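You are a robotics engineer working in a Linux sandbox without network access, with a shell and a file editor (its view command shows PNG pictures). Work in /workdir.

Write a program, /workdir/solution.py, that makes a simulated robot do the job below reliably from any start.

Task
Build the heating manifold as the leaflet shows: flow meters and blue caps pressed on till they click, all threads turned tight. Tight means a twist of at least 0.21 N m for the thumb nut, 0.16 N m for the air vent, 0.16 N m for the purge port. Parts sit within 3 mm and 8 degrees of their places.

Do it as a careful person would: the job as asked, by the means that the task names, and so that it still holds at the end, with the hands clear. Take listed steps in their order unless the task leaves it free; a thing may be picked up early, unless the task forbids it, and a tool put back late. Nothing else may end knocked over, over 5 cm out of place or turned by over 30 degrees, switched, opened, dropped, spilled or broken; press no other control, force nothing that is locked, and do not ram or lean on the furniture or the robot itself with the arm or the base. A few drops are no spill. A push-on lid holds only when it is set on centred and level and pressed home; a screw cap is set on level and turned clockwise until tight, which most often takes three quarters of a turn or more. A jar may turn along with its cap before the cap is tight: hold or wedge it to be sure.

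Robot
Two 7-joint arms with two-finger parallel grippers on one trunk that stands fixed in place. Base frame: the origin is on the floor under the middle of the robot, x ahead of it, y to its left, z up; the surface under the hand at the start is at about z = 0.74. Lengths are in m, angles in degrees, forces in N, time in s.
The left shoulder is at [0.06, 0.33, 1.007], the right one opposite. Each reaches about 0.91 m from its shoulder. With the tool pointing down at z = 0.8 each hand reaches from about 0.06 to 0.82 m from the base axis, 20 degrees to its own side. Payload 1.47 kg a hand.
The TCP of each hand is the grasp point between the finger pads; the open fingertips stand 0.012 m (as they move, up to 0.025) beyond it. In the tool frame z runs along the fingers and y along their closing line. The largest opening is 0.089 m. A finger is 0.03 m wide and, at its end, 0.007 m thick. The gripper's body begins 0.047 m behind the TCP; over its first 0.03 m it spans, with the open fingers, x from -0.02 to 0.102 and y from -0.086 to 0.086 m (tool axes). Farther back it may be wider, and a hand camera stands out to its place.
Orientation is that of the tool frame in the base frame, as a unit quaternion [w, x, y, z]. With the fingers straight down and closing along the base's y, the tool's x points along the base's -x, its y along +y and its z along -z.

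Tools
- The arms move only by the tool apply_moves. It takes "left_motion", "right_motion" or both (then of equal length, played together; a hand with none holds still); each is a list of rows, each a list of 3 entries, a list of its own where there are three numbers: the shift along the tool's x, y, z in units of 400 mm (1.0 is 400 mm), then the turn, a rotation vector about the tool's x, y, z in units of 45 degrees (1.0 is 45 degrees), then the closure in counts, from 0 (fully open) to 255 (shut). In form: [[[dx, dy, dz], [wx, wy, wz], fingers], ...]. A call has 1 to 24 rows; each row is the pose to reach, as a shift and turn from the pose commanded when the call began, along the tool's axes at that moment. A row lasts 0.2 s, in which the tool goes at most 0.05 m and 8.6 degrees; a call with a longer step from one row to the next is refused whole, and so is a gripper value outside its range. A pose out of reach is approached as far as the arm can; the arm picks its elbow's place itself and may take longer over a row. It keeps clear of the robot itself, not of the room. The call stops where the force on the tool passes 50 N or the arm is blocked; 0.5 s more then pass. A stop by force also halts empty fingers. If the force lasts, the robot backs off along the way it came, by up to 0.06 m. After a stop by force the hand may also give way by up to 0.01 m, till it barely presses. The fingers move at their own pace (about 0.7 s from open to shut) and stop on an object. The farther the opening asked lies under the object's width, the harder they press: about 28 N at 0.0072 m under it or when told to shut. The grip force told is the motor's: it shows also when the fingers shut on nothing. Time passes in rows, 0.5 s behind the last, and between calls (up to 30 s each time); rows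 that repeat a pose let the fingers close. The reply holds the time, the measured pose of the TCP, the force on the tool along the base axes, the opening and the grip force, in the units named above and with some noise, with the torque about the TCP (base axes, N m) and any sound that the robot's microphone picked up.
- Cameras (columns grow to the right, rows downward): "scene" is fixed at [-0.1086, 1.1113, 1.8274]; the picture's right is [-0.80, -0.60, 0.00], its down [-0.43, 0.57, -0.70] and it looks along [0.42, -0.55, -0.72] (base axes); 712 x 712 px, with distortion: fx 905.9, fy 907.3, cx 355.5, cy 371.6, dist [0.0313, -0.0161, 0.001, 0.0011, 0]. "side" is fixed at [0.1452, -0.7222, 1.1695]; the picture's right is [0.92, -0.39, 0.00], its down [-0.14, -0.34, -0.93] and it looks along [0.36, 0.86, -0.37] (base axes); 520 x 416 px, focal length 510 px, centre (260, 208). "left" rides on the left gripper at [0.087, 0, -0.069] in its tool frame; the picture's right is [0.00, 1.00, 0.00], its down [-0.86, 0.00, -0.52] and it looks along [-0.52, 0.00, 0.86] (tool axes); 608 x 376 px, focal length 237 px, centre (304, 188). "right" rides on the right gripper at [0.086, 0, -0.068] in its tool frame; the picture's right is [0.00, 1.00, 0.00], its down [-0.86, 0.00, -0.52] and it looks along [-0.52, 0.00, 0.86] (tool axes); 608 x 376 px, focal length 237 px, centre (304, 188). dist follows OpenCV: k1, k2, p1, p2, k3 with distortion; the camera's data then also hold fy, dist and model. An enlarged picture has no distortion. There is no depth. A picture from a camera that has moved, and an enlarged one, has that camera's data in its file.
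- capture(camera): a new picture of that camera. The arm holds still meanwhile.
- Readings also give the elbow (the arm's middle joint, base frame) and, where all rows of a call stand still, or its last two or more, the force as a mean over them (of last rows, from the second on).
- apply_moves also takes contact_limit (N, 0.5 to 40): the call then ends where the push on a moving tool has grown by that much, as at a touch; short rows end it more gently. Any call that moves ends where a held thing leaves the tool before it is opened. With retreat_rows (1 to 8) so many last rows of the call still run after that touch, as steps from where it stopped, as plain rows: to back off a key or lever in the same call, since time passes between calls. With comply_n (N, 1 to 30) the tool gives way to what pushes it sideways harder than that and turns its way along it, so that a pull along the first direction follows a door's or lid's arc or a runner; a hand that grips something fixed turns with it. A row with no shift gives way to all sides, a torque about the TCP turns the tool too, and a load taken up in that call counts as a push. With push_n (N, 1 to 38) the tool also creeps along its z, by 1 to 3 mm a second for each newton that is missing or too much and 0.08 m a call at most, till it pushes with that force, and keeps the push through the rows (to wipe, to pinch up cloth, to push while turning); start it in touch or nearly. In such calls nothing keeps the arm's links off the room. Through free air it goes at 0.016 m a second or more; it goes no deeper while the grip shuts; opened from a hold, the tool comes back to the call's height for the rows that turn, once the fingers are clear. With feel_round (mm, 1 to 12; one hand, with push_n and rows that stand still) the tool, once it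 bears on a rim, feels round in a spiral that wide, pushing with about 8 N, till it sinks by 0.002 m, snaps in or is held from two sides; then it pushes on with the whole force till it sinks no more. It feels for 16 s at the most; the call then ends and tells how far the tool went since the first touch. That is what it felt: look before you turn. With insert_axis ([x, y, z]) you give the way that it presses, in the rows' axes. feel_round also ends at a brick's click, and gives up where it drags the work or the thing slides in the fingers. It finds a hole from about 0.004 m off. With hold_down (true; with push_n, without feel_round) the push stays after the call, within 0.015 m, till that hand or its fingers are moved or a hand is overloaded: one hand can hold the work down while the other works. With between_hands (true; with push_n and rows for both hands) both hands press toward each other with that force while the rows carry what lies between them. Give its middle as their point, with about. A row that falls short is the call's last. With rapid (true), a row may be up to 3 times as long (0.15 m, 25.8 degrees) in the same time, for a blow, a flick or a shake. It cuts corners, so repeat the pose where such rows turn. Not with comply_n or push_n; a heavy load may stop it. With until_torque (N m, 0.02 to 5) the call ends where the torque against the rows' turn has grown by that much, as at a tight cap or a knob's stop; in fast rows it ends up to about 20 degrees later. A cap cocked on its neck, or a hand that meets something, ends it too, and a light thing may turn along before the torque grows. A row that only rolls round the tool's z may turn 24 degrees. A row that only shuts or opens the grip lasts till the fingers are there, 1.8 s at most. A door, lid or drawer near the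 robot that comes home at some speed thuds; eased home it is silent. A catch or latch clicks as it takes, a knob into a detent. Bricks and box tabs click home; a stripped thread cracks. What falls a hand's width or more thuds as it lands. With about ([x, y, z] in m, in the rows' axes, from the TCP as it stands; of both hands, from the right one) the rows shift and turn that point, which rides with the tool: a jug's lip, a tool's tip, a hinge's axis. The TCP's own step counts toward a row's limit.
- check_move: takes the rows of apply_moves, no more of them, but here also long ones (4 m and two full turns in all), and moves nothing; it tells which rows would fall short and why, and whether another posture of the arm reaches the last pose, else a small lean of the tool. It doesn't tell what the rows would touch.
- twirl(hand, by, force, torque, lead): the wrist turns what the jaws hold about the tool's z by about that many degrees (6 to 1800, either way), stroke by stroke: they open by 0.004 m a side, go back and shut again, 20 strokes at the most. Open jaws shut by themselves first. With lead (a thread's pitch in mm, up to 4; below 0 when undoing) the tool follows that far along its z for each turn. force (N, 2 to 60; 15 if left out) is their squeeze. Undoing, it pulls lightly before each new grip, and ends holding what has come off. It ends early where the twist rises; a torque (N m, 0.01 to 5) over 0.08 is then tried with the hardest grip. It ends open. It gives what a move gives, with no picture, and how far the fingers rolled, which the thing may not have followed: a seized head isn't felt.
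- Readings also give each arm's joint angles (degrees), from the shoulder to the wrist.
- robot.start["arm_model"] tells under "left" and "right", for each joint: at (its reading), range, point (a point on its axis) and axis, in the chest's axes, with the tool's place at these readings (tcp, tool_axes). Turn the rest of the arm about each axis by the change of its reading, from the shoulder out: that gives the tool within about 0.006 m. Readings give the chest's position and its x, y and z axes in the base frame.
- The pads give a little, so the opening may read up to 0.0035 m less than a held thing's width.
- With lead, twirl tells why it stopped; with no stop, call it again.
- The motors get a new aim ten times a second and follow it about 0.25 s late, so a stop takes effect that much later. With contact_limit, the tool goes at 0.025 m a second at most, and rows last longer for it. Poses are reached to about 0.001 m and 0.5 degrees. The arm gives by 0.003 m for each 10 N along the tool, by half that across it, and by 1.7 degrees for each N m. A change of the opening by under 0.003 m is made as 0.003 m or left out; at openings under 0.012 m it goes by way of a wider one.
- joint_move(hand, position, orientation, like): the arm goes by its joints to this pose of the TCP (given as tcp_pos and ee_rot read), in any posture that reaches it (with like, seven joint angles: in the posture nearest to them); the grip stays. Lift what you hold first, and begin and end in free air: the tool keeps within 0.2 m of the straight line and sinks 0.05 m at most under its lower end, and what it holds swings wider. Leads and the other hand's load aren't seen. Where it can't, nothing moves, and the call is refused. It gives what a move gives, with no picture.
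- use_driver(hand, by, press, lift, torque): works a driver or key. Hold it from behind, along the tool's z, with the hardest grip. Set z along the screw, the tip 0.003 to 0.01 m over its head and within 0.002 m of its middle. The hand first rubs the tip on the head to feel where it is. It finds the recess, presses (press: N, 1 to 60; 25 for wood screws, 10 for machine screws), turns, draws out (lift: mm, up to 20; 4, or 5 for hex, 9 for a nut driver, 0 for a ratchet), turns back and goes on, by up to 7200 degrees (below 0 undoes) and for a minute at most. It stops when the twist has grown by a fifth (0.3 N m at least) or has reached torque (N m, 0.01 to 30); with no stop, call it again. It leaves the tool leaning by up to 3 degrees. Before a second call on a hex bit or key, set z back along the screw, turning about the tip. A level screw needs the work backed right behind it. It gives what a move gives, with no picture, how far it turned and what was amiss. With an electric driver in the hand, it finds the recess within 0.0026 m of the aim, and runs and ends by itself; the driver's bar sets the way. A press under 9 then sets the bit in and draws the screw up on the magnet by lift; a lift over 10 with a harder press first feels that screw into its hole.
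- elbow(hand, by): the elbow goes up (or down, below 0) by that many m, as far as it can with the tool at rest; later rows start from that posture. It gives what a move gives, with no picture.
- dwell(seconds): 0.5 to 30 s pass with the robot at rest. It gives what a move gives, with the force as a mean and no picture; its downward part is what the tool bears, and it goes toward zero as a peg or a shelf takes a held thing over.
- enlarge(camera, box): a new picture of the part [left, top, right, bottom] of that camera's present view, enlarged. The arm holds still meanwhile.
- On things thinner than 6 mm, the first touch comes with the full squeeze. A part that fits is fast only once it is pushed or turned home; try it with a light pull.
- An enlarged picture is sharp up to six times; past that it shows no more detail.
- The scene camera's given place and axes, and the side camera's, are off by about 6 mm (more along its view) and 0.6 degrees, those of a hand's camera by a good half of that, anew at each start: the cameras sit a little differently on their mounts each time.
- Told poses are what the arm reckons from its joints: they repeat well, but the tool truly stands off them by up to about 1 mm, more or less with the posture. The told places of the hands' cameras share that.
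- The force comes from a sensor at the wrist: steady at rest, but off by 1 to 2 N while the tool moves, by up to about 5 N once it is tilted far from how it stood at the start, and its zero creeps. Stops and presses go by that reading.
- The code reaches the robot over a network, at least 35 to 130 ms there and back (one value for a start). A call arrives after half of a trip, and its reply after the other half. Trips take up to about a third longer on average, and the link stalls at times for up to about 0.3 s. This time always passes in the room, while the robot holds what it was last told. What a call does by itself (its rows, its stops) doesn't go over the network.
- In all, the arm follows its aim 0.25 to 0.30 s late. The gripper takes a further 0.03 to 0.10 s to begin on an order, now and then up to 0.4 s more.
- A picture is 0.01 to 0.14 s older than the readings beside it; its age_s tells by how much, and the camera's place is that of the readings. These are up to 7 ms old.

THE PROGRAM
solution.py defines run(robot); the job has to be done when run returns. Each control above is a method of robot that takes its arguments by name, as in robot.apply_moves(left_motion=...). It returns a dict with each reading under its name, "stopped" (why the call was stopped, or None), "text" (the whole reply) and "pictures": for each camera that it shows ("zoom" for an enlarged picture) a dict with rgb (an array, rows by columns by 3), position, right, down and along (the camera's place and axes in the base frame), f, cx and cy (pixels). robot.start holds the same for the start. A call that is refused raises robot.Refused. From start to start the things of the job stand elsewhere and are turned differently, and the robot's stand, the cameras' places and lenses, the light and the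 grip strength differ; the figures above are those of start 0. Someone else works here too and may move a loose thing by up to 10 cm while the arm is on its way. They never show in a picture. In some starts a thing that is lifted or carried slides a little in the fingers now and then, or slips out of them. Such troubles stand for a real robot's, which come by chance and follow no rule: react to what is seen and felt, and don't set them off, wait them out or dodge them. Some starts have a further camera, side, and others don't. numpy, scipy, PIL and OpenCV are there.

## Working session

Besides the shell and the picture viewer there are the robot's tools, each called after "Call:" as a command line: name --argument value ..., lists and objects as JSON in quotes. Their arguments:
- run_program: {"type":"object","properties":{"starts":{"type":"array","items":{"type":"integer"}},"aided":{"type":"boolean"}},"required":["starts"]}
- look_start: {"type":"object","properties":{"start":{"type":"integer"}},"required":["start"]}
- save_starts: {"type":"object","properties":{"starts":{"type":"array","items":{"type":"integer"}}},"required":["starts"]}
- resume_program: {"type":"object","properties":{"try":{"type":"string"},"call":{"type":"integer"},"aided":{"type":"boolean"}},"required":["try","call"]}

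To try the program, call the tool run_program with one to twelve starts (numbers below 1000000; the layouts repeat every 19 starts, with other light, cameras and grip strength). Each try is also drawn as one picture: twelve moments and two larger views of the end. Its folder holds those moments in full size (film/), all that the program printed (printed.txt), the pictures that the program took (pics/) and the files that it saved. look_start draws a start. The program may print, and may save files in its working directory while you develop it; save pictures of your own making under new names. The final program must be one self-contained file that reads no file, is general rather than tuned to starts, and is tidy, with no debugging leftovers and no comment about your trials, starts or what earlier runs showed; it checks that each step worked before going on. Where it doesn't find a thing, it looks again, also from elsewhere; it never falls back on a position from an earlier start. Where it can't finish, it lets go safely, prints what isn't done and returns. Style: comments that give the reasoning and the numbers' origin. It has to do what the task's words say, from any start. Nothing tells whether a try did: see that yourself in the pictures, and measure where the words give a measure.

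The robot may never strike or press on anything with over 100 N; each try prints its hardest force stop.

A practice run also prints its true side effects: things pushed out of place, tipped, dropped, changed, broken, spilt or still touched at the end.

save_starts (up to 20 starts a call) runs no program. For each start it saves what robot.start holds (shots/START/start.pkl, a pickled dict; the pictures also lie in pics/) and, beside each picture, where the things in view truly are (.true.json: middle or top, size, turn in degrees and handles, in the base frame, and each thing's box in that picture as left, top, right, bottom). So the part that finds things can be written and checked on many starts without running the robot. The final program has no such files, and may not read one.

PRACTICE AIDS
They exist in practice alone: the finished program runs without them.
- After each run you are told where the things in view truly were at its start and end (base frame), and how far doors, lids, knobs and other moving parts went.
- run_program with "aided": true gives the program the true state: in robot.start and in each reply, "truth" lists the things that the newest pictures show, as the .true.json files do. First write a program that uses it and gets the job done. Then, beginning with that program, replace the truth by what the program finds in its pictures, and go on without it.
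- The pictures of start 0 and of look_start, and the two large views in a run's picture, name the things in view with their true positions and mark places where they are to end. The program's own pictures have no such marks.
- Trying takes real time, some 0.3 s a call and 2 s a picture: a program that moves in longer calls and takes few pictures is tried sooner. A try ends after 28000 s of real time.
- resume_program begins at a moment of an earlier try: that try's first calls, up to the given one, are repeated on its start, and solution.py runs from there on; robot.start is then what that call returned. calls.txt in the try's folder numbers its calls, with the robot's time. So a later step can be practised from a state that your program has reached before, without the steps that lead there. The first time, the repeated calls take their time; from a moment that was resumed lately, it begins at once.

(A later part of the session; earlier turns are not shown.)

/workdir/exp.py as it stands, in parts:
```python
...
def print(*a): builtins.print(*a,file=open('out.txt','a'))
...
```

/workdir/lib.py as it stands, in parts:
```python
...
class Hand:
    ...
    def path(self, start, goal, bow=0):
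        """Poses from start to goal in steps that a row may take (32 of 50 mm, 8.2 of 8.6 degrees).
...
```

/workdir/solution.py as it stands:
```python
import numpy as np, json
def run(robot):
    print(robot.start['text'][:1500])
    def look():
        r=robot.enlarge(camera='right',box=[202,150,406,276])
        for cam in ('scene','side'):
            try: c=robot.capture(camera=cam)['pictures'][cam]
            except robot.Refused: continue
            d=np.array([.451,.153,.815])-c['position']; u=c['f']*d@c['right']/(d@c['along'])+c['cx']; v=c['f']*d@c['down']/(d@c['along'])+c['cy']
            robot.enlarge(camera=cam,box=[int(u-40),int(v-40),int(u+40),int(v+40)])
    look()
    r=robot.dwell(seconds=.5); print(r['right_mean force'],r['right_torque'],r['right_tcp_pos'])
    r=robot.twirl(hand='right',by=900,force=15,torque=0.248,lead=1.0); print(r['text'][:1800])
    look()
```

Call:
resume_program --try "049_start121" --call 745

```text
start 121: the program ran to its end; ended at 1592 s after 12 calls; force stops 0; side effects: none; picture: runs/050_start121/film.png
truly, at the start (base frame, m): back plate middle [0.414, 0.234, 0.777], turned -94.0 degrees; supply bar middle [0.401, 0.473, 0.764], turned 0.0 degrees; return bar middle [0.426, 0.002, 0.764], turned -1.0 degrees; clamp strap middle [0.251, 0.351, 0.745], turned -170.0 degrees; clamp strap middle [0.228, 0.188, 0.745], turned -179.0 degrees; lock ring middle [0.276, 0.666, 0.746], turned 150.0 degrees; valve insert middle [0.376, -0.162, 0.754], turned -113.0 degrees; lock ring middle [0.67, 0.481, 0.746], turned 179.0 degrees; valve insert middle [0.281, 0.136, 0.754], turned 137.0 degrees; lock ring middle [0.551, 0.558, 0.746], turned 47.0 degrees; valve insert middle [0.574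, 0.154, 0.754], turned 37.0 degrees; thumb nut middle [0.551, 0.243, 0.747], turned 167.0 degrees; thumb nut middle [0.579, 0.327, 0.747], turned -43.0 degrees; flow meter middle [0.337, 0.42, 0.749], turned 146.0 degrees; valve cap middle [0.38, -0.258, 0.756], turned -84.0 degrees; flow meter middle [0.474, 0.674, 0.749], turned 130.0 degrees
truly, at the end (base frame, m): back plate middle [0.414, 0.234, 0.777], turned -94.0 degrees; supply bar middle [0.364, 0.247, 0.778], turned -94.0 degrees; return bar middle [0.464, 0.24, 0.778], turned -94.0 degrees; clamp strap middle [0.405, 0.112, 0.793], turned -94.0 degrees; clamp strap middle [0.423, 0.356, 0.793], turned -94.0 degrees; lock ring middle [0.376, 0.317, 0.816], turned 87.0 degrees; valve insert middle [0.461, 0.311, 0.804], turned -62.0 degrees; lock ring middle [0.371, 0.218, 0.816], turned 39.0 degrees; valve insert middle [0.458, 0.261, 0.804], turned -150.0 degrees; lock ring middle [0.374, 0.267, 0.816], turned -34.0 degrees; valve insert middle [0.454, 0.211, 0.804], turned -4.0 degrees; thumb nut middle [0.422, 0.356, 0.805], turned 166.0 degrees; thumb nut middle [0.405, 0.112, 0.805], turned -79.0 degrees; flow meter middle [0.374, 0.267, 0.819], turned 56.0 degrees; valve cap middle [0.458, 0.261, 0.809], turned -47.0 degrees; flow meter middle [0.377, 0.317, 0.819], turned -5.0 degrees
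time: 1538.3
left_tcp_pos: [0.2813, 0.6202, 1.0401]
left_ee_rot: [0.0, 1.0, -0.001, -0.003]
left_contact_force: [0.6, 0.7, 1.2]
left_mean force: [0.6, 0.74, 1.12]
left_torque: [-0.13, 0.09, -0.01]
left_opening: 0.0435
left_grasp_force: 0.1
left_joint angles: [-56.9, -22.0, 3.6, 126.6, 1.2, 75.6, -53.9]
left_elbow: [0.029, 0.2771, 1.298]
right_tcp_pos: [0.4509, 0.1528, 0.8569]
right_ee_rot: [0.001, 0.883, 0.47, 0.0]
right_contact_force: [0.0, -1.7, -1.4]
right_mean force: [0.08, -1.31, -0.67]
right_torque: [0.13, 0.0, -0.01]
right_opening: 0.0267
right_grasp_force: 28.0
right_joint angles: [-107.6, -38.8, 151.6, 85.3, 19.8, 60.9, -16.4]
right_elbow: [0.1501, -0.128, 1.2061]
right joints allow a turn about the tool's z of: [210.0, -160.0]
chest position: [0.0, -0.0001, 1.007]
chest axes: [[1.0, 0.0, 0.0], [0.0, 1.0, 0.0], [0.0, 0.0, 1.0]]
[-0.27, -2.16, -1.99] [0.11, 0.01, -0.01] [0.4509, 0.1528, 0.8569]
time: 1591.7
left_tcp_pos: [0.2813, 0.6203, 1.0401]
left_ee_rot: [0.0, 1.0, -0.001, -0.003]
left_contact_force: [0.5, 0.5, 0.4]
left_mean force: [0.43, 0.44, 0.42]
left_torque: [-0.09, 0.07, -0.01]
left_opening: 0.0435
left_grasp_force: 0.1
left_joint angles: [-56.9, -22.0, 3.6, 126.6, 1.2, 75.6, -53.9]
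left_elbow: [0.029, 0.2771, 1.298]
right_tcp_pos: [0.4509, 0.1535, 0.8539]
right_ee_rot: [0.003, -0.466, 0.885, 0.002]
right_contact_force: [0.2, -1.4, 1.4]
right_mean force: [0.09, -1.46, 1.53]
right_torque: [0.23, 0.05, -0.02]
right_opening: 0.0409
right_grasp_force: 0.0
right_joint angles: [-82.6, -67.8, 100.5, 82.0, 66.7, 83.1, 143.3]
right_elbow: [0.0762, -0.051, 1.1091]
chest position: [0.0, -0.0001, 1.007]
chest axes: [[1.0, 0.0, 0.0], [0.0, 1.0, 0.0], [0.0, 0.0, 1.0]]
fingers rolled: 900.0
strokes: 6
```

```bash
cd /workdir && cp final_v1.py solution.py && md5sum solution.py final_v1.py && ls runs | tail -20 && ls runs/049_start112 runs/049_start112/film
```

```text
086a3294ab585f1d9fa703f1dd6291c6  solution.py
086a3294ab585f1d9fa703f1dd6291c6  final_v1.py
043_start107
043_start108
043_start109
043_start110
043_start111
048_start100
048_start3056
049_start112
049_start113
049_start114
049_start115
049_start116
049_start117
049_start118
049_start119
049_start120
049_start121
049_start122
049_start123
050_start121
runs/049_start112:
calls.txt
film
film.png
pics
printed.txt
solution.py

runs/049_start112/film:
00_0s.png
01_39s.png
02_104s.png
03_149s.png
04_213s.png
05_338s.png
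06_677s.png
07_1073s.png
08_1253s.png
09_1466s.png
10_1814s.png
11_2060s.png
```

```bash
cd /workdir && python3 - <<'E'
from PIL import Image
import glob
for n in (112,113):
    im=Image.open(f'runs/049_start{n}/film.png'); print(im.size)
    print([Image.open(f).size for f in sorted(glob.glob(f'runs/049_start{n}/film/*'))][-1])
E
for n in 112 113 114 115 116 117 118 119 120 121 122 123; do echo == $n; tail -3 runs/049_start$n/printed.txt; ls runs/049_start$n/pics | tail -2; done; cat pv.py
```

```text
(1280, 1000)
(640, 400)
(1280, 1000)
(640, 400)
== 112
Looking again: the clamp strap could not be reached.
The manifold is built.
955_zoom.json
955_zoom.png
== 113
Looking again: the valve cap is not where it was.
Looking again: the air vent slipped out of the left hand.
The manifold is built.
998_zoom.json
998_zoom.png
== 114
The manifold is built.
996_zoom.json
996_zoom.png
== 115
Looking again: the clamp strap could not be reached.
Looking again: the thumb nut slipped out of the left hand.
The manifold is built.
998_zoom.json
998_zoom.png
== 116
The manifold is built.
922_zoom.json
922_zoom.png
== 117
The manifold is built.
900_zoom.json
900_zoom.png
== 118
The manifold is built.
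957_zoom.json
957_zoom.png
== 119
Looking again: the valve cap is not where it was.
Looking again: the right hand did not get where it was sent (out of reach).
The manifold is built.
999_zoom.json
999_zoom.png
== 120
Looking again: the valve insert slipped out of the right hand.
Looking again: the purge port slipped out of the right hand.
The manifold is built.
997_zoom.json
997_zoom.png
== 121
Looking again: the purge port is not where it was.
Looking again: no purge port is in sight.
Not fitted: purge port, air vent
994_zoom.json
994_zoom.png
== 122
Looking again: the clamp strap is not where it was.
The manifold is built.
943_zoom.json
943_zoom.png
== 123
Looking again: the purge port does not go in.
The manifold is built.
999_zoom.json
999_zoom.png
# pv.py RUN from to [cols width] -> v/a.png of the program's own pictures (numbered by call)
import sys,glob,cv2,numpy as np,os,json
run,a,b=sys.argv[1],int(sys.argv[2]),int(sys.argv[3]); c=int(sys.argv[4]) if len(sys.argv)>4 else 4; w=int(sys.argv[5]) if len(sys.argv)>5 else 456
calls=[int(l.split()[0]) for l in open('runs/%s/calls.txt'%run) if l.split()[-1]=='enlarge']
fs=sorted(glob.glob('runs/%s/pics/*_zoom.png'%run),key=lambda f:int(os.path.basename(f).split('_')[0]))
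ims=[]
for n,f in zip(calls,fs):
    J=json.load(open(f[:-3]+'json'))
    if a<=n<=b and (J['position'][2]<1.08 or len(sys.argv)>6):
        im=cv2.resize(cv2.imread(f),(w,w*376//608),interpolation=cv2.INTER_AREA); cv2.putText(im,'%d %s'%(n,os.path.basename(f)[:-9]),(4,14),0,.5,(255,0,255),2); ims.append(im)
ims+=[ims[0]*0]*(-len(ims)%c); print(len(calls),len(fs),len(ims))
cv2.imwrite('v/a.png',np.vstack([np.hstack(ims[i:i+c]) for i in range(0,len(ims),c)]))
```

View /workdir/runs/049_start112/film.png

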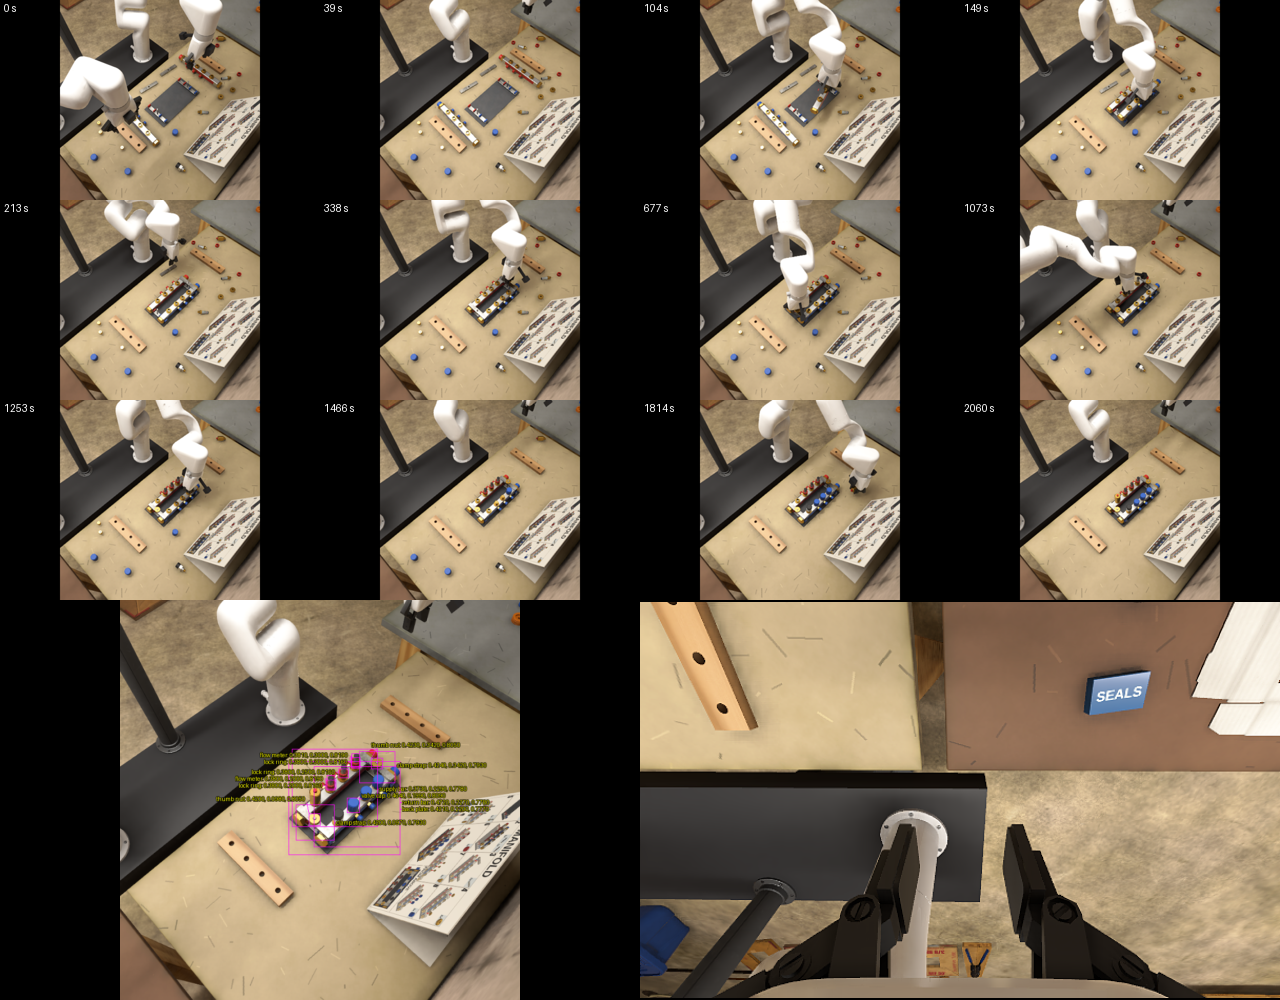

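```bash
cd /workdir && python3 - <<'E'
import glob,cv2,numpy as np,os,json
ims=[]
for n in range(112,124):
    fs=sorted(glob.glob(f'runs/049_start{n}/pics/*_zoom.png'),key=lambda f:int(os.path.basename(f).split('_')[0]))
    print(n,[(os.path.basename(f)[:-9],np.round(json.load(open(f[:-3]+'json'))['position'],2).tolist()) for f in fs[-4:]])
    im=cv2.imread(fs[-1]); im=cv2.resize(im,(500,500*376//608),interpolation=cv2.INTER_AREA)
    cv2.putText(im,str(n),(4,18),0,.6,(255,0,255),2); ims.append(im)
cv2.imwrite('v/a.png',np.vstack([np.hstack(ims[i:i+3]) for i in range(0,12,3)]))
E
```

```text
112 [('932', [0.48, -0.15, 0.92]), ('937', [0.48, -0.15, 0.92]), ('941', [0.45, 0.1, 0.94]), ('955', [0.46, 0.18, 0.97])]
113 [('1256', [0.57, -0.15, 0.92]), ('1261', [0.57, -0.15, 0.92]), ('1265', [0.59, 0.16, 0.93]), ('1279', [0.45, 0.11, 0.97])]
114 [('987', [0.54, -0.05, 0.92]), ('992', [0.54, -0.04, 0.92]), ('996', [0.45, 0.27, 0.93]), ('1010', [0.45, 0.27, 0.97])]
115 [('989', [0.55, 0.57, 0.92]), ('994', [0.55, 0.57, 0.92]), ('998', [0.43, 0.05, 0.93]), ('1012', [0.3, 0.03, 0.97])]
116 [('899', [0.61, 0.45, 0.92]), ('904', [0.61, 0.45, 0.92]), ('908', [0.5, -0.05, 0.93]), ('922', [0.49, -0.05, 0.97])]
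117 [('875', [0.56, 0.5, 0.92]), ('880', [0.56, 0.5, 0.92]), ('886', [0.43, 0.01, 0.93]), ('900', [0.46, 0.07, 0.97])]
118 [('934', [0.53, -0.1, 0.92]), ('939', [0.53, -0.1, 0.92]), ('942', [0.53, 0.18, 0.93]), ('957', [0.5, 0.03, 0.97])]
119 [('1106', [0.54, -0.05, 0.92]), ('1111', [0.54, -0.04, 0.92]), ('1115', [0.48, 0.24, 0.93]), ('1129', [0.48, 0.24, 0.97])]
120 [('1111', [0.54, 0.57, 0.92]), ('1116', [0.54, 0.57, 0.92]), ('1120', [0.47, 0.07, 0.93]), ('1134', [0.45, 0.06, 0.97])]
121 [('1524', [0.65, 0.08, 0.88]), ('1529', [0.64, 0.08, 0.88]), ('1532', [0.55, 0.01, 0.84]), ('1542', [0.55, 0.01, 0.88])]
122 [('919', [0.42, 0.64, 0.92]), ('925', [0.42, 0.64, 0.92]), ('929', [0.43, 0.1, 0.93]), ('943', [0.43, 0.1, 0.97])]
123 [('1151', [0.57, -0.15, 0.92]), ('1156', [0.57, -0.15, 0.92]), ('1160', [0.58, 0.17, 0.93]), ('1174', [0.47, 0.11, 0.97])]
```

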